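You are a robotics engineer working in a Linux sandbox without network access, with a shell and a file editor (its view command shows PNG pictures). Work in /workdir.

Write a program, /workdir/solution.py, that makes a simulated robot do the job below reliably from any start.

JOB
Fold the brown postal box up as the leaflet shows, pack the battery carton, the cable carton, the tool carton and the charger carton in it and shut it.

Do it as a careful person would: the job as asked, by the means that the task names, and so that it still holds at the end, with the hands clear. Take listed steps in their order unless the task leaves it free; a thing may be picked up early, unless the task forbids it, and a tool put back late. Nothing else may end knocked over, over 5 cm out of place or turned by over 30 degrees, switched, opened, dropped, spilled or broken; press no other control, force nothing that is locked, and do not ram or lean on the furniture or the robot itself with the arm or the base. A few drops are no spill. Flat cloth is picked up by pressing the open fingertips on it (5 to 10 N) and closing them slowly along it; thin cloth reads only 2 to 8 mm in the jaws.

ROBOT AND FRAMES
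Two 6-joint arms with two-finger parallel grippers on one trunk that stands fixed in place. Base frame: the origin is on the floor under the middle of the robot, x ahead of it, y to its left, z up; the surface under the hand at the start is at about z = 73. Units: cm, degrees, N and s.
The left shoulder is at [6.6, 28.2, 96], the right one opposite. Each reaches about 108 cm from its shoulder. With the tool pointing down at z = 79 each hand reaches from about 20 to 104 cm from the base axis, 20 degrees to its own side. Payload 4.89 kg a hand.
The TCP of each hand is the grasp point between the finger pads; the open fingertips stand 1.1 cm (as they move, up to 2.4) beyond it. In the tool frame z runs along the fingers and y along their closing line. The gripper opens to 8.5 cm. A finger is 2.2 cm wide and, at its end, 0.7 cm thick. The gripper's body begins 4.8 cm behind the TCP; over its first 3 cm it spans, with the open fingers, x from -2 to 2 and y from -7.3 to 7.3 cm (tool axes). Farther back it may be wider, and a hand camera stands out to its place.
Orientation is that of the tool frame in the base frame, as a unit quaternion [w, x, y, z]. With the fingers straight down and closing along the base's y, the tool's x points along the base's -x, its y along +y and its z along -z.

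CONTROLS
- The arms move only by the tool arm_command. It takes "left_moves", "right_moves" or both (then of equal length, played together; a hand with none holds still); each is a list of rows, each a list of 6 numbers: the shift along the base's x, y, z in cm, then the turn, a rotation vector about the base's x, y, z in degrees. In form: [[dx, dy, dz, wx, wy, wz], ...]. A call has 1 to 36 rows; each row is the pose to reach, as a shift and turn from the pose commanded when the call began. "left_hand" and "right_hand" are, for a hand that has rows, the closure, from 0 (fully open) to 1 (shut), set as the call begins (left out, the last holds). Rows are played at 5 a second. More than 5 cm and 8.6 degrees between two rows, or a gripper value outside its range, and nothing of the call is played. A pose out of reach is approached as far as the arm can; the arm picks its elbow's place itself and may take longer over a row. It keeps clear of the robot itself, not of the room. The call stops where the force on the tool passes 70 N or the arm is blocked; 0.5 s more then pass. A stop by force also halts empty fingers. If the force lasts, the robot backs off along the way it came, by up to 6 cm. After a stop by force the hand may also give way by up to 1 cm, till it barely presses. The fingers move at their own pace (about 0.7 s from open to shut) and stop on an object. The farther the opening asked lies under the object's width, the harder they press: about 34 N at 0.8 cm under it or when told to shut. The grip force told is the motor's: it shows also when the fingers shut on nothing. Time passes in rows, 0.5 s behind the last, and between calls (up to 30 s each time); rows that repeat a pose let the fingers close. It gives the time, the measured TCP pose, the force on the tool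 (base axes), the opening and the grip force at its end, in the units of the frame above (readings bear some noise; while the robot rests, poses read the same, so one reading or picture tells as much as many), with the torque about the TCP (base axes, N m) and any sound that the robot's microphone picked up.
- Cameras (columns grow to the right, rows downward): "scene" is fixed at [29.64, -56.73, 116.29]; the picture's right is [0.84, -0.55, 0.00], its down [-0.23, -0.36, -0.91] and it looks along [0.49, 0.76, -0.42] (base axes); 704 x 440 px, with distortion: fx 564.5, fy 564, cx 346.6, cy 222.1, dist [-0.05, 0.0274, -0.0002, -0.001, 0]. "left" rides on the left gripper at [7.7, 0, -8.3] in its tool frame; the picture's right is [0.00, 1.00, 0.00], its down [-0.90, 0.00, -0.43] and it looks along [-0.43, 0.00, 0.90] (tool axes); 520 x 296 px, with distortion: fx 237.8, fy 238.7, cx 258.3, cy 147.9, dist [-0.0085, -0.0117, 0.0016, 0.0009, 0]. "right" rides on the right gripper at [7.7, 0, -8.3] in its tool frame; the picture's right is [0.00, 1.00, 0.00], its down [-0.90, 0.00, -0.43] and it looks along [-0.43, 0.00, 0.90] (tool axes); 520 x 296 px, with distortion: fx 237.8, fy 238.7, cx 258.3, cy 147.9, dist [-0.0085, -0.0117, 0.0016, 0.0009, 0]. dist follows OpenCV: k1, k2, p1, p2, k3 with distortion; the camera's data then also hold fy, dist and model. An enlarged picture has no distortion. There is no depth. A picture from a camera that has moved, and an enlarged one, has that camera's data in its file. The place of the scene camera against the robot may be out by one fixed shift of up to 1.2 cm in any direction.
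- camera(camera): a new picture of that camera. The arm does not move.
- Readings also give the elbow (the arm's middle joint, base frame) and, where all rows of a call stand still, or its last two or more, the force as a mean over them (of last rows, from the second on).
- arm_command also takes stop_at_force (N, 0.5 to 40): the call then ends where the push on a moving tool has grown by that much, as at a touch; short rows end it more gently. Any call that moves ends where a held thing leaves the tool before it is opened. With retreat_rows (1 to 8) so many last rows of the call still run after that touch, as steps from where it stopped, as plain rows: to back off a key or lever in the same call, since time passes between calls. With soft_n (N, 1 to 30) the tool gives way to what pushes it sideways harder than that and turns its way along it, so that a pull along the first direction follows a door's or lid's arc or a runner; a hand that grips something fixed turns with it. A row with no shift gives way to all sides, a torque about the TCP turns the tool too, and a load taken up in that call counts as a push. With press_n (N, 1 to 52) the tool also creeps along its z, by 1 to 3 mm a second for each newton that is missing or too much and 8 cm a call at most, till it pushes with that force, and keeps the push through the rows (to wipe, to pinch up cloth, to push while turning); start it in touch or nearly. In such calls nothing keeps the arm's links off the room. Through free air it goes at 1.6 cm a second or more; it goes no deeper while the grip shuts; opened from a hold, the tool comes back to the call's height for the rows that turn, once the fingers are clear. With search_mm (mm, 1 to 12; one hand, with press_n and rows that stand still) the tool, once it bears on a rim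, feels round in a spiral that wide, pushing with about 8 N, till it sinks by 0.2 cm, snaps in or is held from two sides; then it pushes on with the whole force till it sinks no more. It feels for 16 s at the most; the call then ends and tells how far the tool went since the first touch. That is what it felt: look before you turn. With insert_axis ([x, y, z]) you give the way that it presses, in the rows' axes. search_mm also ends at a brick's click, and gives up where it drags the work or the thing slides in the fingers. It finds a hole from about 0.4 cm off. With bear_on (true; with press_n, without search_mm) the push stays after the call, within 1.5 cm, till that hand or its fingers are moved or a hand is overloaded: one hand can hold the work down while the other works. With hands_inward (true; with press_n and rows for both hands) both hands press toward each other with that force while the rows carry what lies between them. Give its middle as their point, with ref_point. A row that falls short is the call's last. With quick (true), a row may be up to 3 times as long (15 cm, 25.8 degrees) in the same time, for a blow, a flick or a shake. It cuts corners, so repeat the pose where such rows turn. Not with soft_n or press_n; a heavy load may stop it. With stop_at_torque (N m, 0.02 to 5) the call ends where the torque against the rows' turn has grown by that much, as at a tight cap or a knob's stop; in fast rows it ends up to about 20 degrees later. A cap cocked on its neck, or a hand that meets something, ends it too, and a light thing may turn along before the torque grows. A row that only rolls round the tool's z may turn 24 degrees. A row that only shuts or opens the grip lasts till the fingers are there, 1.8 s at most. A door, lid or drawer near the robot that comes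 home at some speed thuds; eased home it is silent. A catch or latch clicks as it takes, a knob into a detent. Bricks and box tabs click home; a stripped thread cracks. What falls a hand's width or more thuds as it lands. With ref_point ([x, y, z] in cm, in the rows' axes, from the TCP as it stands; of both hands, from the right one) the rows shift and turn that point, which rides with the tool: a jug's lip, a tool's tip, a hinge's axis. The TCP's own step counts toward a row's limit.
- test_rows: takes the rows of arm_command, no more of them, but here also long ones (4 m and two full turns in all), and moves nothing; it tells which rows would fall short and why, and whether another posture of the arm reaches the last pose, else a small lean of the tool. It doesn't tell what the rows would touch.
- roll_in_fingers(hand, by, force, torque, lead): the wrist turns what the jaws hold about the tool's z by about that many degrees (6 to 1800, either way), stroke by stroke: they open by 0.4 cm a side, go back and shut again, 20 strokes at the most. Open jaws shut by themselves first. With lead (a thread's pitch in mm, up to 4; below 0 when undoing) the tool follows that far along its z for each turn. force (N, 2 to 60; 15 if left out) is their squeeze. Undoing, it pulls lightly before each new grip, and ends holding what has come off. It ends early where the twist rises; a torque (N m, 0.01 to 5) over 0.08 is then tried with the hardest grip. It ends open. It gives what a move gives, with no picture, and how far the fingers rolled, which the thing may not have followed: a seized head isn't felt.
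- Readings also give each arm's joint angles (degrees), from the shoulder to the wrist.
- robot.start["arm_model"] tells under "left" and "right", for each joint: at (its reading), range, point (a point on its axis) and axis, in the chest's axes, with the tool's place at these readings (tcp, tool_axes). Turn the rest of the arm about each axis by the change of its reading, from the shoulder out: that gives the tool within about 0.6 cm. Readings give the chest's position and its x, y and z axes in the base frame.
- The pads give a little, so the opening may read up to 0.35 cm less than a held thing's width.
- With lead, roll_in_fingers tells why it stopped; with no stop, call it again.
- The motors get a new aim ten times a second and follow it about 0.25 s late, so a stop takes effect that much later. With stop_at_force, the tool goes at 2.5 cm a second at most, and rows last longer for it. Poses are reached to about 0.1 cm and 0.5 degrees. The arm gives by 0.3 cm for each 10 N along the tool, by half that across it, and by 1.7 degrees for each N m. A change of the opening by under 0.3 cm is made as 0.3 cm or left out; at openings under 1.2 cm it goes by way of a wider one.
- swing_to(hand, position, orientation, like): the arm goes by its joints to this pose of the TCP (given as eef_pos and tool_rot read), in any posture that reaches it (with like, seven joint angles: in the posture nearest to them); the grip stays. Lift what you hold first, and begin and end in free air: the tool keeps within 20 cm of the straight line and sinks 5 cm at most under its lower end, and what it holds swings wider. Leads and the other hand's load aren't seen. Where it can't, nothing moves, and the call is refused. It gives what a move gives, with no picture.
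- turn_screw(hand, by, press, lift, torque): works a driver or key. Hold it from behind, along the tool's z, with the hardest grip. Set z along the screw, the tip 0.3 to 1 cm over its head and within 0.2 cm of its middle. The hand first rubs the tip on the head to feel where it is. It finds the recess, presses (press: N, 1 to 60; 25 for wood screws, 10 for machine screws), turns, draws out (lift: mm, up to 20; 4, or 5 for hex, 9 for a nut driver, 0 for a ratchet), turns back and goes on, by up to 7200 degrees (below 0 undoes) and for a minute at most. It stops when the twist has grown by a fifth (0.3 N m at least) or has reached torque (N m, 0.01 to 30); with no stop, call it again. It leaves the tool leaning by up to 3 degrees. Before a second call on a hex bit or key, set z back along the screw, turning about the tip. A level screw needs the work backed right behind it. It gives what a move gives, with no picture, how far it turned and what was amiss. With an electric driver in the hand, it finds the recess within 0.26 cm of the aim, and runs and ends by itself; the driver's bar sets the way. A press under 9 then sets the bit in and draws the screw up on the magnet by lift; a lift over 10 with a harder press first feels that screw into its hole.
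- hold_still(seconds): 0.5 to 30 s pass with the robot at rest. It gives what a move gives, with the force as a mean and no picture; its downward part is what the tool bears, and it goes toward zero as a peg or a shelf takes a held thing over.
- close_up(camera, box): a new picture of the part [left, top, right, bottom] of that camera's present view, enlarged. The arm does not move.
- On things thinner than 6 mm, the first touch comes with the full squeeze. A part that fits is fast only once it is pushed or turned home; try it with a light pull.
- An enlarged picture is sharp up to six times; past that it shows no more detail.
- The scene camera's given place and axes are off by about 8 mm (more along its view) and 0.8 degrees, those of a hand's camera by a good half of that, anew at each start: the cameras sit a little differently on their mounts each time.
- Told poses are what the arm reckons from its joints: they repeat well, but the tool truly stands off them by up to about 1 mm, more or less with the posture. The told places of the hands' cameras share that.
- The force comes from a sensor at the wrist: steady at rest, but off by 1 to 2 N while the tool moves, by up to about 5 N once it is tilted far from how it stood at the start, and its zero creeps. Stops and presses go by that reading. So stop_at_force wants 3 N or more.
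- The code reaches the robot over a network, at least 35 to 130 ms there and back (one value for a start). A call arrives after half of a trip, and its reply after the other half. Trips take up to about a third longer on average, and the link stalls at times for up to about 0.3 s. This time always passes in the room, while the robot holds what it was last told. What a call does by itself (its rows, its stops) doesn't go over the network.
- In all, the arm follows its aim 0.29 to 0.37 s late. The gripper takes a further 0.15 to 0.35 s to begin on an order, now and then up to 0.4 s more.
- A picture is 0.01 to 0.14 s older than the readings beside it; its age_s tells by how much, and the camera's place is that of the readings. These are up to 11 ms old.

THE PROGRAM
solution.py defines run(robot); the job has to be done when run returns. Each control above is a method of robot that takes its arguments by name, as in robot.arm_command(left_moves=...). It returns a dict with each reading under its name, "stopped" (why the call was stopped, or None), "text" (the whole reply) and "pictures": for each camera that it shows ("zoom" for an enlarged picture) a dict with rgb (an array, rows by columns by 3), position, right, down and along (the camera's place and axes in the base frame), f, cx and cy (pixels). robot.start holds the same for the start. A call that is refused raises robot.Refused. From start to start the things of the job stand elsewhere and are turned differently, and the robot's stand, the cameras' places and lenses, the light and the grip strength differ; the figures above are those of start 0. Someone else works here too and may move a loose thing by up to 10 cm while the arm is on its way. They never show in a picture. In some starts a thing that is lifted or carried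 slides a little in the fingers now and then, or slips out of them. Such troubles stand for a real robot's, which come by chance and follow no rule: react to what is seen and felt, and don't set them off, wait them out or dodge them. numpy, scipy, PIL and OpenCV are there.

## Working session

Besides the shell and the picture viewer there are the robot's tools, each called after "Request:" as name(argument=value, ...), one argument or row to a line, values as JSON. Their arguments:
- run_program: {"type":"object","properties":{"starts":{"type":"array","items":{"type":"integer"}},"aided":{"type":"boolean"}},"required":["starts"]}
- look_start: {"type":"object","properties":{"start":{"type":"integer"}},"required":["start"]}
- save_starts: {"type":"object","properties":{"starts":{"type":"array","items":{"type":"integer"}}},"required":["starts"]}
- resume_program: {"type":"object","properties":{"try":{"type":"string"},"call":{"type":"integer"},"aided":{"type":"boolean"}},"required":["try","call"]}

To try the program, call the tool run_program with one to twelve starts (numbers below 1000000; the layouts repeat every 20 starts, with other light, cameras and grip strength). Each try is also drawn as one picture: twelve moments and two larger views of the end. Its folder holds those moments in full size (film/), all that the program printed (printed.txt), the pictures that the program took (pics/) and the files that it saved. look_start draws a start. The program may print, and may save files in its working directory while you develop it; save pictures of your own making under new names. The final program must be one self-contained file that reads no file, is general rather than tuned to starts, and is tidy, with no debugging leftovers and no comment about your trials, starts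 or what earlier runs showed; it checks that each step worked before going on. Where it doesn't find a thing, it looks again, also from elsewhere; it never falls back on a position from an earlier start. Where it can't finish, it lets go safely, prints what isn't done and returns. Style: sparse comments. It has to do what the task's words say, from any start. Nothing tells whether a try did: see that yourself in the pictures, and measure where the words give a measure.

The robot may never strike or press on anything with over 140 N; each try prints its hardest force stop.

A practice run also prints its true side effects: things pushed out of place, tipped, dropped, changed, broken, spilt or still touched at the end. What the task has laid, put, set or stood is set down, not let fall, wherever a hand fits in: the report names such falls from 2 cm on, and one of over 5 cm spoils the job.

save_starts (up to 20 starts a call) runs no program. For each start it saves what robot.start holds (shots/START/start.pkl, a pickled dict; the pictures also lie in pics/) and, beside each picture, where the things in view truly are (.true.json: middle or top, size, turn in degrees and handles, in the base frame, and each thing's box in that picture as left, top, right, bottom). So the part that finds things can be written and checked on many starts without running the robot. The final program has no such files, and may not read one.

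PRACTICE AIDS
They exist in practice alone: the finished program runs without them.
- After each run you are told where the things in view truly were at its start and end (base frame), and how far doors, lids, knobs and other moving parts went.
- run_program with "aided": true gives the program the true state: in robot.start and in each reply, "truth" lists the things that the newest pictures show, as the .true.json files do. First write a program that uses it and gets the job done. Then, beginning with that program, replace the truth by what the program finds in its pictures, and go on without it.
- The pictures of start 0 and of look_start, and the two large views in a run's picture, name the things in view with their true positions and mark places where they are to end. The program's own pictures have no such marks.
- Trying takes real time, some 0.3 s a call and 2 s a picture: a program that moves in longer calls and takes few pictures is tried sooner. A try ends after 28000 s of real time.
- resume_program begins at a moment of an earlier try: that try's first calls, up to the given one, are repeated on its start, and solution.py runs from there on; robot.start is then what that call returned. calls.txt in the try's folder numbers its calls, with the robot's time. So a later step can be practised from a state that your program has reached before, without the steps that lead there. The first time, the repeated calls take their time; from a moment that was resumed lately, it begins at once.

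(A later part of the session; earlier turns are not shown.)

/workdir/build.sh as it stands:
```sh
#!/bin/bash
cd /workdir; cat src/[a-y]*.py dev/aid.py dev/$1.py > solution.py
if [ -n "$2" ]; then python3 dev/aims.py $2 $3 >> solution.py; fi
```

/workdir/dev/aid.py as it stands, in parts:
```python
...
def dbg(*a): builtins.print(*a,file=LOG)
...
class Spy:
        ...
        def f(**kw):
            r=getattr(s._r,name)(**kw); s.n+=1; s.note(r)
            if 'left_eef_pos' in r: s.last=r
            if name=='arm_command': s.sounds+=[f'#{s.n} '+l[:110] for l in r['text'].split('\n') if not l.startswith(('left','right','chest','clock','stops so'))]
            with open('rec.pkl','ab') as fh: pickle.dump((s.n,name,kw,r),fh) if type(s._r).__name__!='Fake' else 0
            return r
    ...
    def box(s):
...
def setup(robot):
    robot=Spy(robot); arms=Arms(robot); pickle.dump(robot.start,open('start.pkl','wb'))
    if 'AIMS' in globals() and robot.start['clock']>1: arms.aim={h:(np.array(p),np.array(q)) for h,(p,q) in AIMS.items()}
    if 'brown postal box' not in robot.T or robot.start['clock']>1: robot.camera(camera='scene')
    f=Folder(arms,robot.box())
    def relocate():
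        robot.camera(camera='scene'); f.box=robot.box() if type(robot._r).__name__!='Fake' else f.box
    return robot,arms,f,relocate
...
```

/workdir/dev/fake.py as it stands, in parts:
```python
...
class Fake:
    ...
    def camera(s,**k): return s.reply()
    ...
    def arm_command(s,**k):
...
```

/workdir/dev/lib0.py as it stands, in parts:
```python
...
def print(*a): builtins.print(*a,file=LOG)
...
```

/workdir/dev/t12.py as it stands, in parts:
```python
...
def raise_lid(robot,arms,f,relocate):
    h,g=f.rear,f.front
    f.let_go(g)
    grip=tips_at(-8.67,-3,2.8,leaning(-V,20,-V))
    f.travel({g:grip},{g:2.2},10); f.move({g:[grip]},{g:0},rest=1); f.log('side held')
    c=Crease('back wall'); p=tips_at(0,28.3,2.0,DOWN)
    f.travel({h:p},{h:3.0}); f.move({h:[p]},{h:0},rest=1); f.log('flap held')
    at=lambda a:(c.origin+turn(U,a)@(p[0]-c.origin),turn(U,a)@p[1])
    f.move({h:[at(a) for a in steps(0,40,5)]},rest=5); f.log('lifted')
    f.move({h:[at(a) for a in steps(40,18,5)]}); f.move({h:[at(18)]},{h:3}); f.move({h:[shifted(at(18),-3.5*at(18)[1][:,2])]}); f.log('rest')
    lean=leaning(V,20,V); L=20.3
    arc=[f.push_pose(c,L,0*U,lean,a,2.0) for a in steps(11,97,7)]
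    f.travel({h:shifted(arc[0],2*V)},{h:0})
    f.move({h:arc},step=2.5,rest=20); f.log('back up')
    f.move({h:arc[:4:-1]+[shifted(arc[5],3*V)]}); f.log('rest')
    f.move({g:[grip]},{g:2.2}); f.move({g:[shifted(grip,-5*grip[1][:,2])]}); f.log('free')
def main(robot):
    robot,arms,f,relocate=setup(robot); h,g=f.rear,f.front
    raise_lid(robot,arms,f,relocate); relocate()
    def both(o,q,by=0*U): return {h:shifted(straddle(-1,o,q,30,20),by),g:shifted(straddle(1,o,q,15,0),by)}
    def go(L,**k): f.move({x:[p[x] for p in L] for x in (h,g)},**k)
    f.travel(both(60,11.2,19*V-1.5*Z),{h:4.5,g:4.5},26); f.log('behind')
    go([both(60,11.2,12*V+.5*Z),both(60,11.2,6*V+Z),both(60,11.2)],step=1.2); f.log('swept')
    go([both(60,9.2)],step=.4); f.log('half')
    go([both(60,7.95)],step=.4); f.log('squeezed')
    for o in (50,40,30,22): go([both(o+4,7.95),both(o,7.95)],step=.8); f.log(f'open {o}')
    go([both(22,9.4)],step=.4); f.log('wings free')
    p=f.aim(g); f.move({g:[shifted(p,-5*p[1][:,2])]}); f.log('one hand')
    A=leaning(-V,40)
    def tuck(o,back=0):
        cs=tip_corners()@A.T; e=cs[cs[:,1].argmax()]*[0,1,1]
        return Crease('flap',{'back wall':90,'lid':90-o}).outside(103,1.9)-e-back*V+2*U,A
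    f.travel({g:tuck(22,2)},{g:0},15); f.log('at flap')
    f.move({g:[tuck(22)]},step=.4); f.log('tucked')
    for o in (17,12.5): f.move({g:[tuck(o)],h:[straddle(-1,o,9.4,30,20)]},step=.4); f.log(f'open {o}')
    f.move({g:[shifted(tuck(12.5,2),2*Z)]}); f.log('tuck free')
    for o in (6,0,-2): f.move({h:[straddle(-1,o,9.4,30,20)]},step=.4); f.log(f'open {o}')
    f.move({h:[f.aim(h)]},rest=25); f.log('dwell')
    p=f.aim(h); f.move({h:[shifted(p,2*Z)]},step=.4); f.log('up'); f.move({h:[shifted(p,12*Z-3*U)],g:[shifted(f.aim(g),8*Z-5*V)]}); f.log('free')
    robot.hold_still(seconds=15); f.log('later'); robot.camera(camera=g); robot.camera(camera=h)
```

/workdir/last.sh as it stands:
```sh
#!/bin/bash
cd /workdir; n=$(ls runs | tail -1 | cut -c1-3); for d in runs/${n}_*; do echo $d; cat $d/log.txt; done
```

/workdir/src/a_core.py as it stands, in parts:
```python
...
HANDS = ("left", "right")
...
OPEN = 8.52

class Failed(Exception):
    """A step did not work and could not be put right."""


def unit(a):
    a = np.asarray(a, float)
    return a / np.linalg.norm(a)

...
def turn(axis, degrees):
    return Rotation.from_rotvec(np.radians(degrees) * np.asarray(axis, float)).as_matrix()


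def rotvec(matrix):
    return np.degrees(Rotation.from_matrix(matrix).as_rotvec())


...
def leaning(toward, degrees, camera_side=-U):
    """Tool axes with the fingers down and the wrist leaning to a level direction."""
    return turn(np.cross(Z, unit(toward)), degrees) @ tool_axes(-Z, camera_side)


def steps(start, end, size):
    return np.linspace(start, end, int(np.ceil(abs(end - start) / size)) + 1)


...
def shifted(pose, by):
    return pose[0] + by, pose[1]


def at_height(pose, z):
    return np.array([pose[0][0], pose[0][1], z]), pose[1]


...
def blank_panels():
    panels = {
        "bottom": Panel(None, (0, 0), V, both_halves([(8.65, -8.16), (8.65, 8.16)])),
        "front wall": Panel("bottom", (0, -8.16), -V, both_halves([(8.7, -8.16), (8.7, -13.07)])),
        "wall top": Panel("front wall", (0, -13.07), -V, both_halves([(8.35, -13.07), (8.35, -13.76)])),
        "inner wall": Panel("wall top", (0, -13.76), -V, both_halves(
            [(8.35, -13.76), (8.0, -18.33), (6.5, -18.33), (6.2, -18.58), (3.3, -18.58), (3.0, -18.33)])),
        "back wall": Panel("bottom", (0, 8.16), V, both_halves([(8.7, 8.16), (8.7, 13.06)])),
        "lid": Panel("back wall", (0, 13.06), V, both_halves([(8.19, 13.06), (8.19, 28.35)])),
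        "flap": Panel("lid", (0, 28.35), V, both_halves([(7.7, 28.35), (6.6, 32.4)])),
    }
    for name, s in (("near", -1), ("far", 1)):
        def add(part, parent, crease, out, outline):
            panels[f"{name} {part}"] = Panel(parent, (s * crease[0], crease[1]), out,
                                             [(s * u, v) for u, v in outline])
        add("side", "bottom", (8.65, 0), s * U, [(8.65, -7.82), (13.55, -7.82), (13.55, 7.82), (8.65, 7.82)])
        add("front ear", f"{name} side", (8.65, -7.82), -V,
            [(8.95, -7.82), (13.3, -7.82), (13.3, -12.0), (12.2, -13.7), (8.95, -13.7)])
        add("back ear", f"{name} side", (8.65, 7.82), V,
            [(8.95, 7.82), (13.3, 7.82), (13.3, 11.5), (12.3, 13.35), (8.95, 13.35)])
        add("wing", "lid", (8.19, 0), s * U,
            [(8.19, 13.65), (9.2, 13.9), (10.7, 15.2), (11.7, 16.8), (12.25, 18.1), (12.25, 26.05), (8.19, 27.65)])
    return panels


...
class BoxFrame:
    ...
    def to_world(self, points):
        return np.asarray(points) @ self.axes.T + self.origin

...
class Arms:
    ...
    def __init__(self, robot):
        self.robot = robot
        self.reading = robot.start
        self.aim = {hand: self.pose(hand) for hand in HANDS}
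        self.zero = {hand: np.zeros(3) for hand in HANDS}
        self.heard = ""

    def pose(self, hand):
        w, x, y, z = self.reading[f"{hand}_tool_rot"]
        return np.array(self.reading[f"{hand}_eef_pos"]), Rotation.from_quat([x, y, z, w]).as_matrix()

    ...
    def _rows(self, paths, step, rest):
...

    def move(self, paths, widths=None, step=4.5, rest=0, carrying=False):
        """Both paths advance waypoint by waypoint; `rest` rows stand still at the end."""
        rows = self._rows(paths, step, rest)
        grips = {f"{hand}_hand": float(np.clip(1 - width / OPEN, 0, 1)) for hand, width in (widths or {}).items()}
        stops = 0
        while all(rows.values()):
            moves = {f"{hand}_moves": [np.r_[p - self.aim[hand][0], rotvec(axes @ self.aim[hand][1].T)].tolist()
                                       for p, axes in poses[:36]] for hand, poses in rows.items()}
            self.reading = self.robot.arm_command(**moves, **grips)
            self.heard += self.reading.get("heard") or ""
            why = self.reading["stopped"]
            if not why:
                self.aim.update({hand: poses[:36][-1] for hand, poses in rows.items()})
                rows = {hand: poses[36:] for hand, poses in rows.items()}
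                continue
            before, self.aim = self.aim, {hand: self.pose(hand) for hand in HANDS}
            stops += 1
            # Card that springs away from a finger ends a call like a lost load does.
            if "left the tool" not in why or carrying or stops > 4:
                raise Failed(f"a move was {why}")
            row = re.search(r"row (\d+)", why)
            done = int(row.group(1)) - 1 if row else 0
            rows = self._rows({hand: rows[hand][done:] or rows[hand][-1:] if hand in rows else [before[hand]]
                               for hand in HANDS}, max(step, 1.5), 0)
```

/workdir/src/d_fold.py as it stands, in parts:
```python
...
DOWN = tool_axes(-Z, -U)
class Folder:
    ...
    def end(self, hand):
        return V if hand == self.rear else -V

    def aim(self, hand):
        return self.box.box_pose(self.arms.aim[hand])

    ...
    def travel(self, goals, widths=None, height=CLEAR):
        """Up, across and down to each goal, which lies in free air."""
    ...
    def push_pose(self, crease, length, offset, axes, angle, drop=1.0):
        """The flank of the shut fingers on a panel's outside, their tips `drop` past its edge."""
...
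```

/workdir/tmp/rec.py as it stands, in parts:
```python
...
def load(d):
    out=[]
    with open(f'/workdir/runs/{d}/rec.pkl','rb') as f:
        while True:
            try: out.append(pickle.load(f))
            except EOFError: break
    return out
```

```bash
cd /workdir && paste <(sed -n 98,114p runs/025_start5/calls.txt) <(sed -n 98,114p runs/026_start5/calls.txt); cat runs/026_start5/printed.txt | head
```

```text
98 246.7 s arm_command	98 246.7 s arm_command
99 248.7 s arm_command	99 248.7 s arm_command
100 248.8 s camera	100 248.8 s camera
101 250.8 s arm_command	101 250.8 s arm_command
102 250.9 s camera	102 250.9 s camera
103 255.5 s arm_command	103 255.5 s arm_command
104 256.8 s arm_command	104 256.8 s arm_command
105 258.2 s arm_command	105 258.2 s arm_command
106 259.5 s arm_command	106 259.5 s arm_command
107 261.1 s arm_command	107 261.1 s arm_command
108 264.4 s arm_command	108 262.6 s arm_command
109 266.4 s arm_command	109 264.6 s arm_command
110 267.7 s arm_command	110 265.9 s arm_command
111 269.3 s arm_command	111 267.5 s arm_command
112 269.4 s camera	112 267.6 s camera
113 269.5 s camera	113 267.7 s camera
114 273.1 s arm_command	114 272.2 s arm_command
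```

```bash
cd /workdir; (sed 's/^def main(robot):/def main1(robot,arms,f,relocate):/; /setup(robot)/d' dev/t11.py; sed 's/    raise_lid(robot,arms,f,relocate); relocate()/    main1(robot,arms,f,relocate); raise_lid(robot,arms,f,relocate); relocate()/' dev/t12.py) > dev/t13.py; ./build.sh t13 019_start5 99
```

```text
(no output)
```

Request:
resume_program(
  try="019_start5",
  call=99,
  aided=true,
)

```text
start 5: the program ran to its end; ended at 496 s after 111 calls; force stops 0; side effects: none; picture: runs/027_start5/film.png
truly, at the start (base frame, cm): brown postal box middle [52.5, -5.9, 73.1], turned 14.0 degrees; battery carton middle [46.2, 33.7, 73.8], turned -73.0 degrees; brown postal box inside top [52.4, -5.8, 73.3], turned 14.0 degrees; cable carton middle [61.8, 33.8, 74.0], turned -98.0 degrees; tool carton middle [44.3, -39.8, 73.9], turned 53.0 degrees; charger carton middle [66.3, -28.3, 74.2], turned -122.0 degrees; brown postal box inner wall middle [56.3, -21.6, 73.1], turned to 0.0 degrees (shut 90.0, open 0.0); brown postal box wall top middle [55.7, -19.0, 73.1], turned to -0.0 degrees (shut 90.0, open 0.0); brown postal box front wall middle [55.0, -16.2, 73.1], turned to -0.0 degrees (shut 90.0, open 0.0); brown postal box right lid wing middle [57.2, 16.9, 73.1], turned to 0.0 degrees (shut 90.0, open 0.0); brown postal box right front ear middle [65.8, -13.7, 73.1], turned to -0.0 degrees (shut 90.0, open 0.0); brown postal box left front ear middle [44.3, -19.0, 73.1], turned to -0.0 degrees (shut 90.0, open 0.0); brown postal box lid flap middle [45.2, 23.6, 73.1], turned to 0.0 degrees (shut 90.0, open 0.0); brown postal box right back ear middle [60.7, 7.0, 73.1], turned to 0.0 degrees (shut 90.0, open 0.0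); brown postal box lid middle [47.5, 14.2, 73.1], turned to 0.0 degrees (shut 90.0, open 0.0); postal box leaflet middle [78.4, 1.0, 86.3], turned -90.0 degrees
truly, at the end (base frame, cm): brown postal box middle [50.7, -6.3, 73.1], turned 7.0 degrees; battery carton middle [47.6, -3.5, 74.1], turned -83.0 degrees; brown postal box inside top [50.7, -6.1, 73.3], turned 7.0 degrees; cable carton middle [47.4, -9.5, 74.3], turned -172.0 degrees; tool carton middle [54.1, -8.6, 74.2], turned 97.0 degrees; charger carton middle [54.9, -2.9, 74.5], turned -83.0 degrees; brown postal box wall top middle [51.7, -14.1, 78.1], turned to 88.2 degrees (shut 90.0, open 0.0); brown postal box left side middle [42.1, -7.4, 75.6], turned to 89.8 degrees (shut 90.0, open 0.0); brown postal box front wall middle [51.8, -14.4, 75.6], turned to 89.4 degrees (shut 90.0, open 0.0); brown postal box inner wall middle [51.7, -13.7, 75.7], turned to 91.0 degrees (shut 90.0, open 0.0); brown postal box left back ear middle [43.9, 0.7, 75.6], turned to 90.1 degrees (shut 90.0, open 0.0); brown postal box left lid wing middle [39.2, 9.4, 82.6], turned to 48.9 degrees (shut 90.0, open 0.0); brown postal box right side middle [59.4, -5.2, 75.6], turned to 89.1 degrees (shut 90.0, open 0.0); brown postal box back wall middle [49.5, 3.7, 74.7], turned to 40.3 degrees (shut 90.0, open 0.0); brown postal box right back ear middle [55.6, 2.3, 75.6], turned to 89.1 degrees (shut 90.0, open 0.0); brown postal box lid middle [48.5, 11.3, 81.3], turned to 0.1 degrees (shut 90.0, open 0.0)
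truly, parts that move: brown postal box inner wall turns from 90 (shut) to 0 (open) degrees: 0 at the start, 0 to 91 on the way, 91 at the end; brown postal box wall top turns from 90 (shut) to 0 (open) degrees: -0 at the start, -0 to 88.2 on the way, 88.2 at the end; brown postal box front wall turns from 90 (shut) to 0 (open) degrees: -0 at the start, -0 to 89.4 on the way, 89.4 at the end; brown postal box right lid wing turns from 90 (shut) to 0 (open) degrees: 0 at the start, 0 to 99.1 on the way, 50.3 at the end; brown postal box right front ear turns from 90 (shut) to 0 (open) degrees: -0 at the start, -0 to 89.6 on the way, 89.6 at the end; brown postal box left front ear turns from 90 (shut) to 0 (open) degrees: -0 at the start, -0 to 89.6 on the way, 89.6 at the end; brown postal box lid flap turns from 90 (shut) to 0 (open) degrees: 0 at the start, 0 to 159 on the way, 94.2 at the end; brown postal box right back ear turns from 90 (shut) to 0 (open) degrees: 0 at the start, 0 to 89.2 on the way, 89.1 at the end
```

```bash
cd /workdir && ./last.sh | tail -42
```

```text
#59 t=360 rest: [51.0 -6.1 6] Rw=61 L(0 -1 47|3.6) R(0 0 1|0.0)
#65 t=374 hold: [50.8 -6.1 7] Rw=50 L(0 0 0|4.3) R(0 -2 44|3.8)
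#67 t=378 edge: [50.8 -6.1 7]  L(-3 23 4|0.0) R(1 -15 46|3.8)
#68 t=380 pried 0.56: [50.8 -6.1 7] Fl=54 L(-1 10 8|0.0) R(1 -16 45|3.8)
#69 t=382 rest True: [50.8 -6.1 7] Fl=25 L(0 -0 0|0.0) R(0 -3 45|3.8)
#71 t=393 bent 162 dwell 25 off [-0.09 -0.04  0.17]: [50.8 -6.1 7] Fl=159 L(1 1 3|0.0) R(0 -3 45|3.8)
#72 t=396 rest: [50.8 -6.1 7] Fl=93 L(0 1 1|0.0) R(0 -3 45|3.8)
#75 t=403 side held: [50.8 -6.1 7]  L(-0 1 0|0.0) R(1 -0 1|0.3)
#77 t=409 flap held: [50.8 -6.1 7] Ls=90 Fl=90 L(-0 2 -0|0.3) R(1 -2 0|0.3)
#78 t=414 lifted: [50.7 -6.1 7] B=30 Lid=13 Fl=87 L(-0 -2 -3|0.3) R(0 -2 1|0.3)
#81 t=418 rest: [50.7 -6.2 7] B=7 Lid=-1 Fl=90 L(-0 -1 -1|3.0) R(0 -0 0|0.3)
#83 t=430 back up: [50.8 -6.2 7] B=90 Lid=10 L(0 2 1|0.0) R(0 -1 -1|0.3)
#84 t=433 rest: [50.7 -6.2 7] B=40 Lid=0 L(0 1 0|0.0) R(-0 -2 1|0.3)
#86 t=435 free: [50.8 -6.2 7]  L(-0 1 0|0.0) R(-0 -0 -0|2.2)
#88 t=439 behind: [50.7 -6.3 7] B=38 Fl=94 L(0 2 0|4.5) R(1 0 1|4.5)
#89 t=444 swept: [50.7 -6.3 7] B=40 L(1 2 -0|4.5) R(-0 -0 1|4.5)
#90 t=446 half: [50.7 -6.3 7]  L(-0 2 0|4.5) R(1 0 0|4.5)
-1 A [[-4.26 12.24 -0.15]
 [-4.97 10.43 -1.18]] B [[-7.95 12.21  2.43]
 [-8.65 10.39  1.4 ]] [-0.32  0.82 -0.48]
1 A [[ 5.42 10.35 -1.61]
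 [ 4.28 11.54 -0.15]] B [[ 9.09 10.7   0.98]
 [ 7.95 11.9   2.43]] [-0.52 -0.84  0.14]
#91 t=447 squeezed: [50.7 -6.3 7]  L(-0 2 -0|4.5) R(1 -1 1|4.5)
#92 t=449 open 50: [50.7 -6.3 7]  L(0 2 -0|4.5) R(-0 -0 1|4.5)
#93 t=450 open 40: [50.7 -6.3 7]  L(0 1 -0|4.5) R(0 -0 0|4.5)
#94 t=452 open 30: [50.7 -6.3 7]  L(-0 0 -0|4.5) R(0 -0 1|4.5)
#95 t=454 open 22: [50.7 -6.3 7]  L(-0 0 -0|4.5) R(1 -0 1|4.5)
#96 t=455 wings free: [50.7 -6.3 7]  L(0 1 -1|4.5) R(0 -0 0|4.5)
#97 t=456 one hand: [50.7 -6.3 7]  L(-0 0 -0|4.5) R(0 -0 0|4.5)
#98 t=460 at flap: [50.7 -6.3 7]  L(-0 1 -0|4.5) R(1 -1 1|0.0)
#99 t=462 tucked: [50.7 -6.3 7]  L(-0 0 -0|4.5) R(1 -1 0|0.0)
#100 t=464 open 17: [50.7 -6.3 7]  L(-0 0 -0|4.5) R(1 -1 1|0.0)
#101 t=465 open 12.5: [50.7 -6.3 7]  L(-0 1 -0|4.5) R(1 -1 0|0.0)
#102 t=466 tuck free: [50.7 -6.3 7]  L(-1 1 -0|4.5) R(1 -0 -0|0.0)
#103 t=468 open 6: [50.7 -6.3 7]  L(-1 1 -0|4.5) R(1 0 -0|0.0)
#104 t=469 open 0: [50.7 -6.3 7]  L(-0 0 -0|4.5) R(1 0 0|0.0)
#105 t=470 open -2: [50.7 -6.3 7]  L(-0 1 -0|4.5) R(1 -0 0|0.0)
#106 t=476 dwell: [50.7 -6.3 7]  L(-0 1 -1|4.5) R(1 0 -0|0.0)
#107 t=478 up: [50.7 -6.3 7]  L(-1 1 -1|4.5) R(1 0 -0|0.0)
#108 t=480 free: [50.7 -6.3 7]  L(-0 1 -1|4.5) R(1 -0 -0|0.0)
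#109 t=495 later: [50.7 -6.3 7]  L(-0 1 -1|4.5) R(1 -1 -1|0.0)
```

```bash
cd /workdir && python3 - <<'E'
s=open('dev/t13.py').read()
s=s.replace("turn(U,a)@(p[0]-c.origin),turn(U,a)@p[1])","turn(U,a)@(p[0]-c.origin+a/150*V),turn(U,a)@p[1])")
s=s.replace("steps(0,40,5)]},rest=5","steps(0,45,5)]},rest=5").replace("steps(40,18,5)","steps(45,18,5)")
s=s.replace("f.push_pose(c,L,0*U,lean,a,2.0) for a in steps(11,97,7)","f.push_pose(c,L,-5*U,lean,a,2.0) for a in steps(8,97,7)")
s=s.replace("    f.move({h:arc[:4:-1]+[shifted(arc[5],3*V)]}); f.log('rest')\n","")
a=s.index("    f.travel(both(60,11.2,19*V"); b=s.index("    go([both(60,9.2)]")
s=s[:a]+"""    f.travel({g:both(60,11.2,8*V+Z)[g]},{g:4.5},25); f.log('behind')
    f.move({g:[both(60,11.2,2.5*V+Z)[g]]},step=1.2); f.log('taken')
    f.move({h:[shifted(f.aim(h),2*V)]}); f.move({h:[both(60,11.2,5*V+Z)[h],both(60,11.2,2.5*V+Z)[h]]},{h:4.5},step=1.2); f.log('both')
    go([both(60,11.2)],step=.8); f.log('swept')
"""+s[b:]
open('dev/t13.py','w').write(s)
E
./build.sh t13 && python3 dev/fake.py 5; ./build.sh t13 019_start5 99
```

```text
call 26 t=48 hands 99.0 arms 23.8 leaflet 1.7
call 27 t=50 hands 99.0 arms 43.9 leaflet 0.3
call 28 t=51 hands 99.0 arms 44.4 leaflet 0.8
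call 45 t=85 hands 0.1 arms 10.4 leaflet 6.6
call 46 t=87 hands 1.5 arms 10.8 leaflet 6.3
call 47 t=88 hands 1.4 arms 10.8 leaflet 6.8
call 48 t=89 hands 1.4 arms 10.8 leaflet 6.8
call 49 t=90 hands 1.4 arms 10.7 leaflet 6.9
call 50 t=93 hands 0.9 arms 10.7 leaflet 6.9
call 51 t=95 hands 0.9 arms 11.1 leaflet 6.9
call 65 t=128 hands 1.3 arms 11.5 leaflet 16.1
call 66 t=131 hands 1.3 arms 11.5 leaflet 16.1
call 67 t=133 hands 1.3 arms 11.5 leaflet 16.1
call 81 t=168 hands 0.9 arms 5.2 leaflet 11.1
calls 104 time 209.00000000000003
```

Request:
resume_program(
  try="019_start5",
  call=99,
  aided=true,
)

```text
start 5: the program ran to its end; ended at 311 s after 38 calls; force stops 0; side effects: none; picture: runs/028_start5/film.png
truly, at the start (base frame, cm): brown postal box middle [52.5, -5.9, 73.1], turned 14.0 degrees; battery carton middle [46.2, 33.7, 73.8], turned -73.0 degrees; brown postal box inside top [52.4, -5.8, 73.3], turned 14.0 degrees; cable carton middle [61.8, 33.8, 74.0], turned -98.0 degrees; tool carton middle [44.3, -39.8, 73.9], turned 53.0 degrees; charger carton middle [66.3, -28.3, 74.2], turned -122.0 degrees; brown postal box inner wall middle [56.3, -21.6, 73.1], turned to 0.0 degrees (shut 90.0, open 0.0); brown postal box wall top middle [55.7, -19.0, 73.1], turned to -0.0 degrees (shut 90.0, open 0.0); brown postal box front wall middle [55.0, -16.2, 73.1], turned to -0.0 degrees (shut 90.0, open 0.0); brown postal box right lid wing middle [57.2, 16.9, 73.1], turned to 0.0 degrees (shut 90.0, open 0.0); brown postal box right front ear middle [65.8, -13.7, 73.1], turned to -0.0 degrees (shut 90.0, open 0.0); brown postal box left front ear middle [44.3, -19.0, 73.1], turned to -0.0 degrees (shut 90.0, open 0.0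); brown postal box lid flap middle [45.2, 23.6, 73.1], turned to 0.0 degrees (shut 90.0, open 0.0); brown postal box right back ear middle [60.7, 7.0, 73.1], turned to 0.0 degrees (shut 90.0, open 0.0); brown postal box lid middle [47.5, 14.2, 73.1], turned to 0.0 degrees (shut 90.0, open 0.0); postal box leaflet middle [78.4, 1.0, 86.3], turned -90.0 degrees
truly, at the end (base frame, cm): brown postal box middle [51.0, -6.1, 73.1], turned 6.0 degrees; battery carton middle [47.9, -3.2, 74.1], turned -84.0 degrees; brown postal box inside top [51.0, -5.9, 73.3], turned 6.0 degrees; cable carton middle [47.7, -9.2, 74.3], turned -174.0 degrees; tool carton middle [54.3, -8.6, 74.2], turned 96.0 degrees; charger carton middle [66.2, -28.4, 74.2], turned -122.0 degrees; brown postal box lid flap middle [47.9, 24.1, 73.2], turned to 0.1 degrees (shut 90.0, open 0.0); brown postal box left lid wing middle [38.8, 13.8, 73.2], turned to 0.1 degrees (shut 90.0, open 0.0); brown postal box lid middle [48.9, 14.5, 73.2], turned to -0.3 degrees (shut 90.0, open 0.0); brown postal box wall top middle [51.8, -13.9, 78.1], turned to 88.2 degrees (shut 90.0, open 0.0); brown postal box front wall middle [51.8, -14.2, 75.6], turned to 89.4 degrees (shut 90.0, open 0.0); brown postal box inner wall middle [51.7, -13.5, 75.7], turned to 90.9 degrees (shut 90.0, open 0.0); brown postal box right lid wing middle [58.9, 15.9, 73.2], turned to 0.1 degrees (shut 90.0, open 0.0); brown postal box right side middle [59.6, -5.2, 75.6], turned to 89.1 degrees (shut 90.0, open 0.0); brown postal box back wall middle [49.9, 4.5, 73.2], turned to 0.2 degrees (shut 90.0, open 0.0); brown postal box left back ear middle [44.3, 1.1, 75.6], turned to 90.3 degrees (shut 90.0, open 0.0)
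truly, parts that move: brown postal box inner wall turns from 90 (shut) to 0 (open) degrees: 0 at the start, 0 to 90.9 on the way, 90.9 at the end; brown postal box wall top turns from 90 (shut) to 0 (open) degrees: -0 at the start, -0 to 88.2 on the way, 88.2 at the end; brown postal box front wall turns from 90 (shut) to 0 (open) degrees: -0 at the start, -0 to 89.4 on the way, 89.4 at the end; brown postal box right lid wing turns from 90 (shut) to 0 (open) degrees: 0 at the start, 0 to 0.1 on the way, 0.1 at the end; brown postal box right front ear turns from 90 (shut) to 0 (open) degrees: -0 at the start, -0 to 89.6 on the way, 89.6 at the end; brown postal box left front ear turns from 90 (shut) to 0 (open) degrees: -0 at the start, -0 to 89.6 on the way, 89.6 at the end; brown postal box lid flap turns from 90 (shut) to 0 (open) degrees: 0 at the start, 0 to 0.1 on the way, 0.1 at the end; brown postal box right back ear turns from 90 (shut) to 0 (open) degrees: 0 at the start, 0 to 89.1 on the way, 89.1 at the end
```

```bash
cd /workdir && ./last.sh | tail -34
```

```text
runs/028_start5
resync left [-0.28  0.02 -1.46] [-0.7   0.01  0.2 ]
#8 t=261 battery weight [-0.49  0.27 -0.74]: [51.0 -6.1 6] Ls=89 Rs=89 LFe=90 RFe=90 LBe=90 RBe=89 F=89 T=88 I=91 L(0 0 -1|4.8) R(0 0 0|0.6)
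#10 t=266 down: [51.0 -6.1 6]  L(-0 0 -0|4.8) R(0 -0 0|0.6)
#11 t=268 open: [51.0 -6.1 6]  L(0 -0 0|5.2) R(-0 -0 -0|0.6)
#12 t=269 out: [51.0 -6.1 6]  L(-0 -0 0|5.2) R(-0 -0 0|0.6)
[-2.78  3.2   1.1 ] -84.0
#18 t=278 cable weight [-0.53  0.25 -0.29]: [51.0 -6.1 6]  L(0 0 -0|4.2) R(-0 -0 0|0.6)
#20 t=283 down: [51.0 -6.1 6]  L(0 -0 1|4.2) R(0 -0 -0|0.6)
#21 t=284 open: [51.0 -6.1 6]  L(-0 -0 1|4.6) R(0 -0 0|0.6)
#22 t=286 out: [51.0 -6.1 6]  L(-0 -1 -0|4.6) R(0 -0 0|0.6)
[-3.58 -2.75  1.3 ] -174.0
#28 t=295 tool weight [-0.73  0.56 -0.89]: [51.0 -6.1 6]  L(0 -1 -0|4.6) R(0 1 -1|3.4)
#30 t=300 down: [51.0 -6.1 6]  L(-0 -1 0|4.6) R(-0 -0 0|3.4)
#31 t=301 open: [51.0 -6.1 6]  L(0 -1 0|4.6) R(-0 0 1|3.9)
#32 t=303 out: [51.0 -6.1 6]  L(-0 -1 0|4.6) R(-0 -0 -0|3.9)
[ 3.04 -2.81  1.2 ] 96.0
Z)]},rest=3,carrying=True); f.log(f'{name} weight {f.force(h)}')
                                                       ~~~~~~^^^^^^^^^^^^^^^^^^^^^^^^^^^^^^^^^^^^^^^^^^^
  File "solution.py", line 275, in move
    self.arms.move({hand: [self.box.world_pose(pose) for pose in path] for hand, path in paths.items()},
    ~~~~~~~~~~~~~~^^^^^^^^^^^^^^^^^^^^^^^^^^^^^^^^^^^^^^^^^^^^^^^^^^^^^^^^^^^^^^^^^^^^^^^^^^^^^^^^^^^^^^
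                   widths, **how)
                   ^^^^^^^^^^^^^^
  File "solution.py", line 238, in move
    raise Failed(f"a move was {why}")
<run_path>.Failed: a move was stopped in row 4 (right hand): the held thing left the tool; the commanded pose is now the measured one

#38 t=311 crash: [51.0 -6.1 6]  L(-0 -1 0|4.6) R(-0 0 0|3.4) #38 stopped in row 4 (right hand): the held thing left the tool; the commanded pose is now the measured one
```

```bash
cd /workdir && python3 - <<'E'
import json,glob,pickle
for n in range(20):
    T={}
    for c in ('scene','left','right'):
        for t in json.load(open(f'shots/{n}/pics/000_{c}.true.json'))['things']: T[t['name']]=t
    s=pickle.load(open(f'shots/{n}/start.pkl','rb'))
    b=T['brown postal box']
    print(n,b['centre'],b['size'],b['yaw'],b['foot_top_z'],[ (k[:4],T[k]['centre'][:2]) for k in T if 'carton' in k or 'leaflet' in k], s['chest position'])
print(s['pictures']['left'].keys()); print({k:v for k,v in s['pictures']['left'].items() if k!='rgb'})
E
cat tmp/geo.py | head -40
```

```text
0 [67.1, 10.6, 73.1] [17.3, 16.3, 0.3] 28.0 [73.0, 73.3] [('batt', [74.0, 36.4]), ('cabl', [93.4, 42.9]), ('tool', [60.5, -15.8]), ('char', [88.0, -15.8])] [0.0, 0.0, 96.01]
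1 [56.6, 6.8, 73.1] [17.3, 16.3, 0.3] 3.0 [73.0, 73.3] [('batt', [48.9, 44.1]), ('cabl', [72.4, 46.9]), ('tool', [64.9, -32.2]), ('char', [72.4, -18.5])] [-0.0, -0.01, 96.0]
2 [54.4, 18.0, 73.1] [17.3, 16.3, 0.3] -174.0 [73.0, 73.3] [('batt', [42.2, 43.3]), ('cabl', [55.9, 42.4]), ('tool', [49.0, -22.8]), ('char', [60.6, -32.5]), ('post', [79.0, 1.5])] [0.0, -0.0, 96.0]
3 [59.8, 5.0, 73.1] [17.3, 16.3, 0.3] 0.0 [73.0, 73.3] [('batt', [48.4, 45.8]), ('cabl', [74.9, 42.8]), ('tool', [46.8, -16.3]), ('char', [57.5, -29.3])] [0.01, -0.01, 96.0]
4 [61.8, -2.7, 73.1] [17.3, 16.3, 0.3] 20.0 [73.0, 73.3] [('batt', [56.3, 35.7]), ('cabl', [68.1, 37.0]), ('tool', [64.8, -31.4]), ('char', [73.7, -26.8])] [-0.01, 0.01, 95.99]
5 [52.5, -5.9, 73.1] [17.3, 16.3, 0.3] 14.0 [73.0, 73.3] [('batt', [46.2, 33.7]), ('cabl', [61.8, 33.8]), ('tool', [44.3, -39.8]), ('char', [66.3, -28.3]), ('post', [78.4, 1.0])] [-0.01, 0.02, 95.99]
6 [61.1, -14.4, 73.1] [17.3, 16.3, 0.3] 12.0 [73.0, 73.3] [('batt', [50.8, 24.9]), ('cabl', [79.1, 14.3]), ('tool', [77.2, -46.7]), ('char', [69.0, -42.1])] [0.02, 0.0, 95.99]
7 [67.3, 2.4, 73.1] [17.3, 16.3, 0.3] -10.0 [73.0, 73.3] [('batt', [64.2, 41.2]), ('cabl', [89.6, 34.0]), ('tool', [72.6, -29.2]), ('char', [82.5, -35.5])] [-0.01, -0.01, 96.0]
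8 [58.8, -3.5, 73.1] [17.3, 16.3, 0.3] 30.0 [73.0, 73.3] [('batt', [56.9, 36.5]), ('cabl', [67.4, 39.1]), ('tool', [62.2, -35.7]), ('char', [49.0, -22.4]), ('post', [88.3, 8.0])] [0.01, -0.01, 95.99]
9 [64.7, -5.9, 73.1] [17.3, 16.3, 0.3] 0.0 [73.0, 73.3] [('batt', [73.5, 31.1]), ('cabl', [57.8, 33.8]), ('tool', [51.9, -28.4]), ('char', [78.2, -32.9])] [-0.0, -0.0, 96.02]
10 [71.2, -7.6, 73.1] [17.3, 16.3, 0.3] -2.0 [73.0, 73.3] [('batt', [65.5, 31.5]), ('cabl', [88.0, 25.9]), ('tool', [64.3, -34.4]), ('char', [74.3, -37.2])] [-0.0, 0.0, 95.99]
11 [54.1, 4.7, 73.1] [17.3, 16.3, 0.3] 1.0 [73.0, 73.3] [('batt', [42.0, 40.5]), ('cabl', [68.2, 41.0]), ('tool', [50.7, -32.8]), ('char', [64.1, -21.8]), ('post', [79.0, 0.7])] [0.01, -0.02, 96.0]
12 [66.4, -2.9, 73.1] [17.3, 16.3, 0.3] 7.0 [73.0, 73.3] [('batt', [64.5, 37.0]), ('cabl', [77.3, 39.4]), ('tool', [56.1, -28.4]), ('char', [74.8, -27.0])] [0.01, -0.01, 95.99]
13 [53.3, -9.3, 73.2] [17.3, 16.3, 0.3] 19.0 [73.0, 73.3] [('batt', [55.8, 28.0]), ('cabl', [68.8, 29.7]), ('tool', [50.2, -39.1]), ('char', [41.0, -31.8]), ('post', [78.9, -0.6])] [0.0, 0.0, 95.98]
14 [61.3, -14.8, 73.1] [17.3, 16.3, 0.3] 16.0 [73.0, 73.3] [('batt', [69.2, 19.6]), ('cabl', [72.8, 27.6]), ('tool', [60.5, -45.1]), ('char', [77.0, -35.2])] [0.01, 0.01, 96.0]
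15 [51.2, -10.6, 73.1] [17.3, 16.3, 0.3] -8.0 [73.0, 73.3] [('batt', [42.1, 25.5]), ('cabl', [65.9, 29.1]), ('tool', [51.0, -40.5]), ('char', [65.8, -32.1])] [0.01, -0.0, 95.99]
16 [57.8, -17.8, 73.1] [17.3, 16.3, 0.3] 1.0 [73.0, 73.3] [('batt', [53.4, 23.8]), ('cabl', [66.4, 21.8]), ('tool', [65.5, -43.0]), ('char', [50.4, -46.8]), ('post', [83.5, -12.0])] [-0.0, -0.01, 96.0]
17 [63.1, -13.4, 73.1] [17.3, 16.3, 0.3] -4.0 [73.0, 73.3] [('batt', [51.3, 31.3]), ('cabl', [65.5, 30.4]), ('tool', [65.3, -46.3]), ('char', [81.2, -35.0])] [0.01, 0.01, 96.0]
18 [59.0, -12.4, 73.1] [17.3, 16.3, 0.3] 13.0 [73.0, 73.3] [('batt', [67.9, 21.3]), ('cabl', [78.5, 23.3]), ('tool', [61.7, -39.0]), ('char', [76.9, -40.0])] [-0.01, 0.01, 95.99]
19 [61.8, -14.6, 73.1] [17.3, 16.3, 0.3] 3.0 [73.0, 73.3] [('batt', [52.2, 31.9]), ('cabl', [65.5, 30.6]), ('tool', [64.3, -40.7]), ('char', [81.6, -37.3])] [-0.0, 0.01, 96.0]
dict_keys(['position', 'right', 'down', 'along', 'f', 'cx', 'cy', 'fy', 'dist', 'model', 'age_s', 'rgb'])
{'position': array([ 47.41,  10.65, 104.56]), 'right': array([-0.0019,  1.    ,  0.    ]), 'down': array([0.9031, 0.0017, 0.4295]), 'along': array([ 4.295e-01,  8.000e-04, -9.031e-01]), 'f': 237.8, 'cx': 258.3, 'cy': 147.9, 'fy': 238.7, 'dist': array([-0.0085, -0.0117,  0.0016,  0.0009,  0.    ]), 'model': 'radial', 'age_s': 0.036}
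import json,pickle,cv2,numpy as np
acc={}
for s in range(20):
    T={}
    for c in ['scene','left','right']:
        for t in json.load(open(f'shots/{s}/pics/000_{c}.true.json'))['things']: T[t['name']]=t
    b=T['brown postal box']; c=np.array(b['centre'])
    # yaw from far parts
    far=[n for n in ('lid flap','lid') if 'brown postal box '+n in T]
    if not far or 'brown postal box inner wall' not in T: continue
    d=np.array(T['brown postal box '+far[0]]['centre'])-np.array(T['brown postal box inner wall']['centre'])
    a=np.arctan2(d[1],d[0])-np.pi/2
    R=np.array([[np.cos(a),np.sin(a),0],[-np.sin(a),np.cos(a),0],[0,0,1]])
    for n,t in T.items():
        if 'moves' in t:
            acc.setdefault(n[17:],[]).append(np.r_[R@(np.array(t['centre'])-c),R@(np.array(t['pivot'])-c),R@np.array(t['axis']),R@(np.array(t.get('handles',[c])[0])-c)])
np.set_printoptions(precision=2,suppress=True,linewidth=200)
for n,v in sorted(acc.items()): print(f'{n:18s}',len(v),np.mean(v,0))
o=pickle.load(open('runs/003_start2/out.pkl','rb'))
def proj(p,X):
    d=X-p['position']; z=d@p['along']; x=(d@p['right'])/z; y=(d@p['down'])/z
    k1,k2,p1,p2,k3=p.get('dist',np.zeros(5)); r2=x*x+y*y; g=1+k1*r2+k2*r2*r2
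    xd=x*g+2*p1*x*y+p2*(r2+2*x*x); yd=y*g+p1*(r2+2*y*y)+2*p2*x*y
    return p['cx']+p['f']*xd,p['cy']+p.get('fy',p['f'])*yd,r2
S=30
a=np.radians(-174.45)
v,u=np.meshgrid(np.arange(-20,34,1/S),np.arange(-15,15,1/S))
X=np.stack([54.4+u*np.cos(a)-v*np.sin(a),18+u*np.sin(a)+v*np.cos(a),73.3+0*u],-1)
best=np.full(u.shape,1e9); out=np.zeros(u.shape+(3,),np.uint8)
for r in o['top']:
    p=r['pictures']['right']; x,y,r2=proj(p,X)
    im=cv2.remap(p['rgb'],x.astype('f4'),y.astype('f4'),cv2.INTER_CUBIC)
    sc=r2+((y>190)|(y<2)|(x<2)|(x>517))*100
    m=sc<best; out[m]=im[m]; best[m]=sc[m]
for k in range(-20,34,2):
    cv2.line(out,(int((k+20)*S),0),(int((k+20)*S),12),(255,0,0)); cv2.putText(out,str(k),(int((k+20)*S)-6,26),0,.4,(255,0,0))
for k in range(-14,15,2):
    cv2.line(out,(0,int((k+15)*S)),(12,int((k+15)*S)),(255,0,0)); cv2.putText(out,str(k),(14,int((k+15)*S)+4),0,.4,(255,0,0))
    for j in range(-20,34,2): out[int((k+15)*S),int((j+20)*S)]=(255,0,0)
cv2.imwrite('tmp/a.png',out[:,:,::-1])
```

View /workdir/tmp/all0a.png

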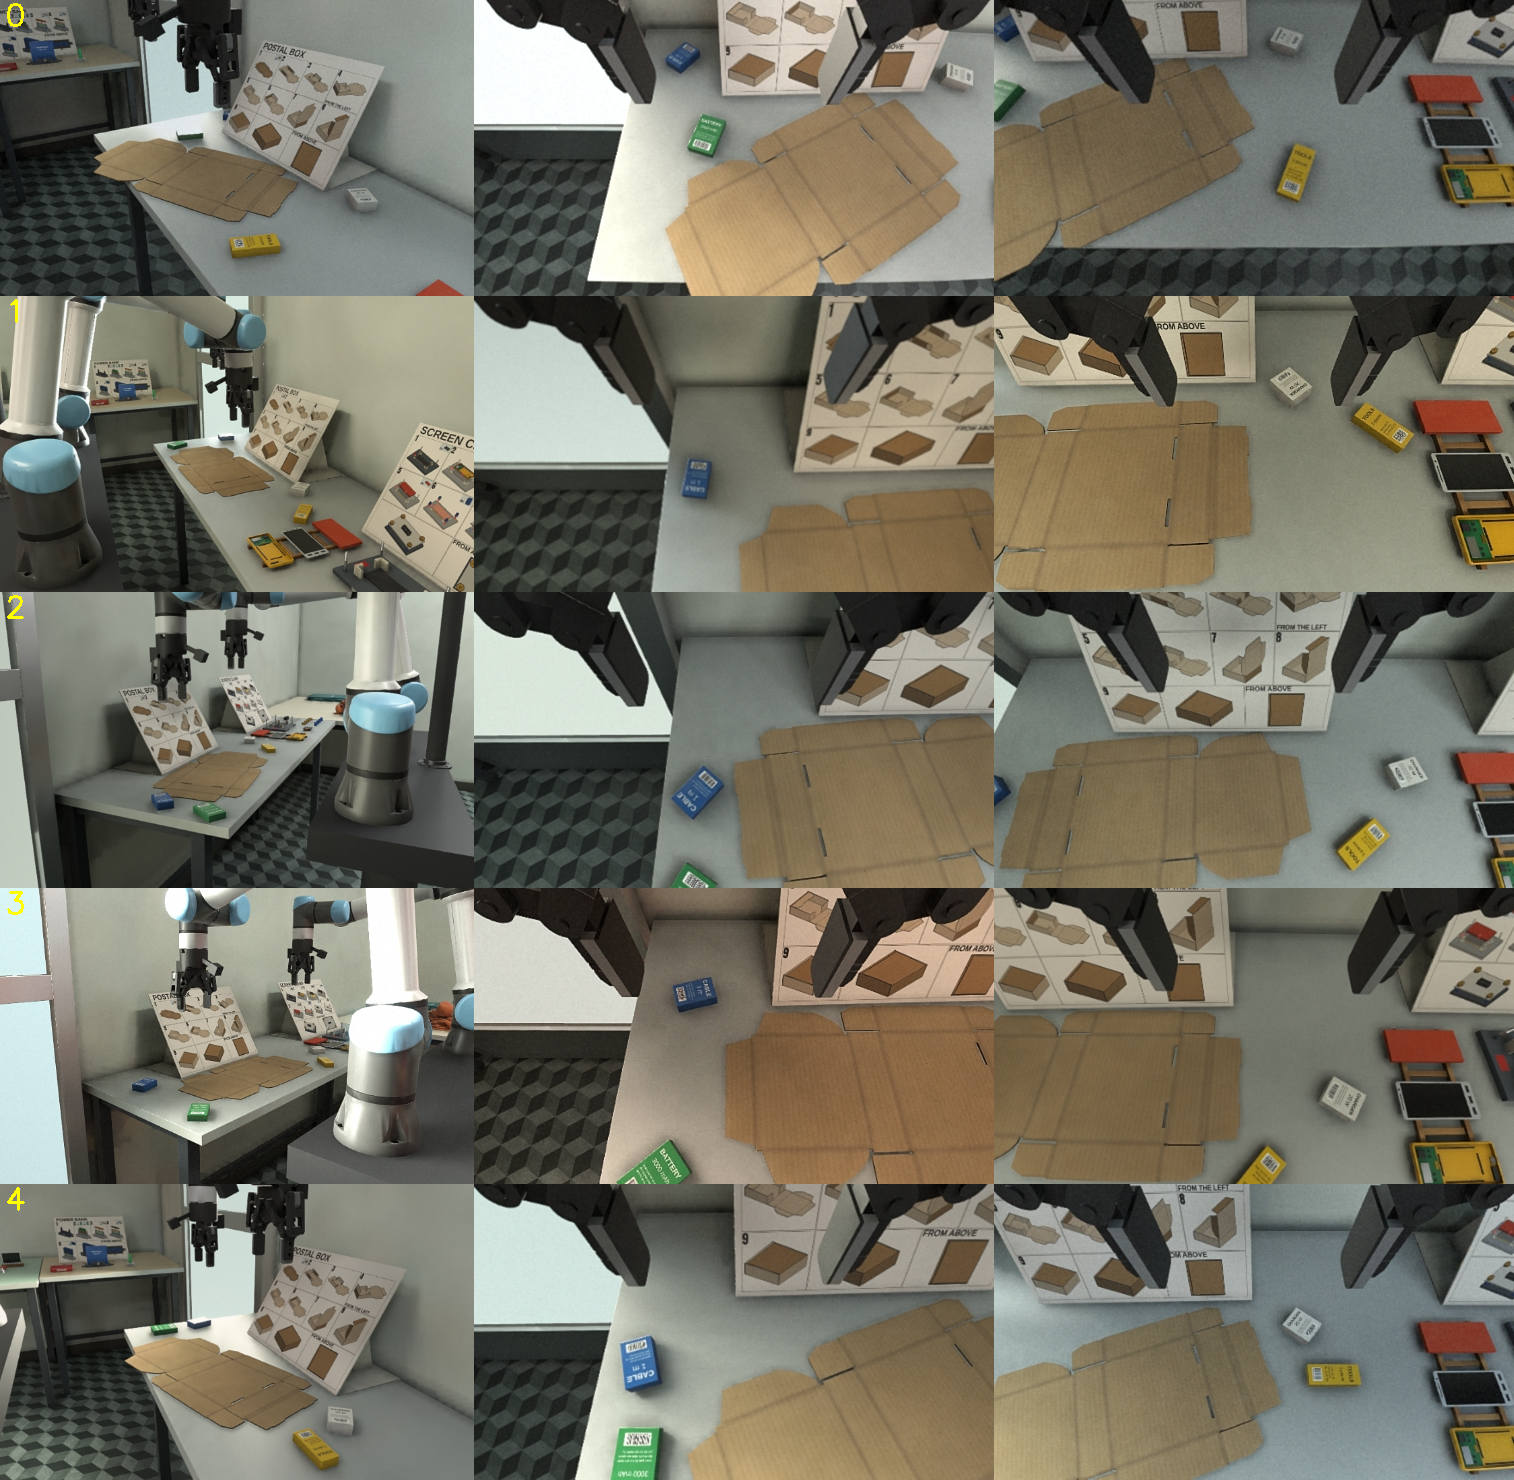

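```bash
cd /workdir && cp -r src src_old && python3 - <<'E'
s=open('src/a_core.py').read()
s=s.replace('''class Failed(Exception):
    """A step did not work and could not be put right."""
''','''class Failed(Exception):
    """A step did not work and could not be put right."""


class Stopped(Failed):
    """The robot ended a move early."""
''')
a=s.index("    def move(self, paths")
s=s[:a]+'''    def move(self, paths, widths=None, step=4.5, rest=0, carrying=False, **options):
        """Both paths advance waypoint by waypoint; `rest` rows stand still at the end."""
        rows = self._rows(paths, step, rest)
        grips = {f"{hand}_hand": float(np.clip(1 - width / OPEN, 0, 1)) for hand, width in (widths or {}).items()}
        stops = 0
        while all(rows.values()):
            moves = {f"{hand}_moves": [np.r_[p - self.aim[hand][0], rotvec(axes @ self.aim[hand][1].T)].tolist()
                                       for p, axes in poses[:36]] for hand, poses in rows.items()}
            self.reading = self.robot.arm_command(**moves, **grips, **options)
            self.clicks += (self.reading.get("heard") or "").count("click")
            why = self.reading["stopped"]
            if not why:
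                self.aim.update({hand: poses[:36][-1] for hand, poses in rows.items()})
                rows = {hand: poses[36:] for hand, poses in rows.items()}
                continue
            before, self.aim = self.aim, {hand: self.pose(hand) for hand in HANDS}
            stops += 1
            # Card that springs away from a finger ends a call like a lost load does.
            if "left the tool" not in why or carrying or stops > 4:
                raise Stopped(f"a move was {why}")
            row = re.search(r"row (\\d+)", why)
            done = int(row.group(1)) - 1 if row else 0
            rows = self._rows({hand: rows[hand][done:] or rows[hand][-1:] if hand in rows else [before[hand]]
                               for hand in HANDS}, max(step, 1.5), 0)
'''
s=s.replace('self.heard = ""','self.clicks = 0')
s=s.replace("(8.0, -18.33), (6.5, -18.33), (6.2, -18.58), (3.3, -18.58), (3.0, -18.33)","(8.0, -18.5), (6.5, -18.5), (6.2, -18.76), (3.3, -18.76), (3.0, -18.5)")
open('src/a_core.py','w').write(s)
E
cat > dev/t14.py <<'E'
CAM=np.array([7.7,0,-8.3])
def cam_pose(p,side):
    A=leaning(-side,17,side); return np.asarray(p,float)-A@CAM,A
def main(robot):
    robot,arms,f,relocate=setup(robot)
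    arms.move({h:[at_height(arms.aim[h],112),cam_pose([60,27*s,73+55],-U)] for h,s in zip(HANDS,(1,-1))},rest=2)
    for h in HANDS: robot.camera(camera=h)
    relocate(); c=f.box.to_world([0,7,0])
    for a,z in ((70,42),(0,34),(-70,38)):
        arms.move({h:[cam_pose(c+[0,19*s,z],turn(Z,a)@-U)] for h,s in zip(HANDS,(1,-1))},rest=2)
        for h in HANDS: robot.camera(camera=h); dbg(h,arms.pose(h)[0]-arms.aim[h][0])
    for n in (('battery','tool'),('cable','charger')):
        P={h:np.array(robot.T[k+' carton']['centre']) for h,k in zip(HANDS,n)}
        arms.move({h:[(np.r_[min(P[h][0]-1,c[0]+14),P[h][1],73+28],DOWN),(np.r_[min(P[h][0]-1,c[0]+14),P[h][1],73+18],DOWN)] for h in HANDS},rest=2)
        for h in HANDS: robot.camera(camera=h)
E
./build.sh t14; for s in 0 2 10 16; do python3 dev/fake.py $s; done
```

```text
calls 6 time 17.6
calls 6 time 17.8
calls 6 time 17.400000000000002
calls 6 time 18.000000000000004
```

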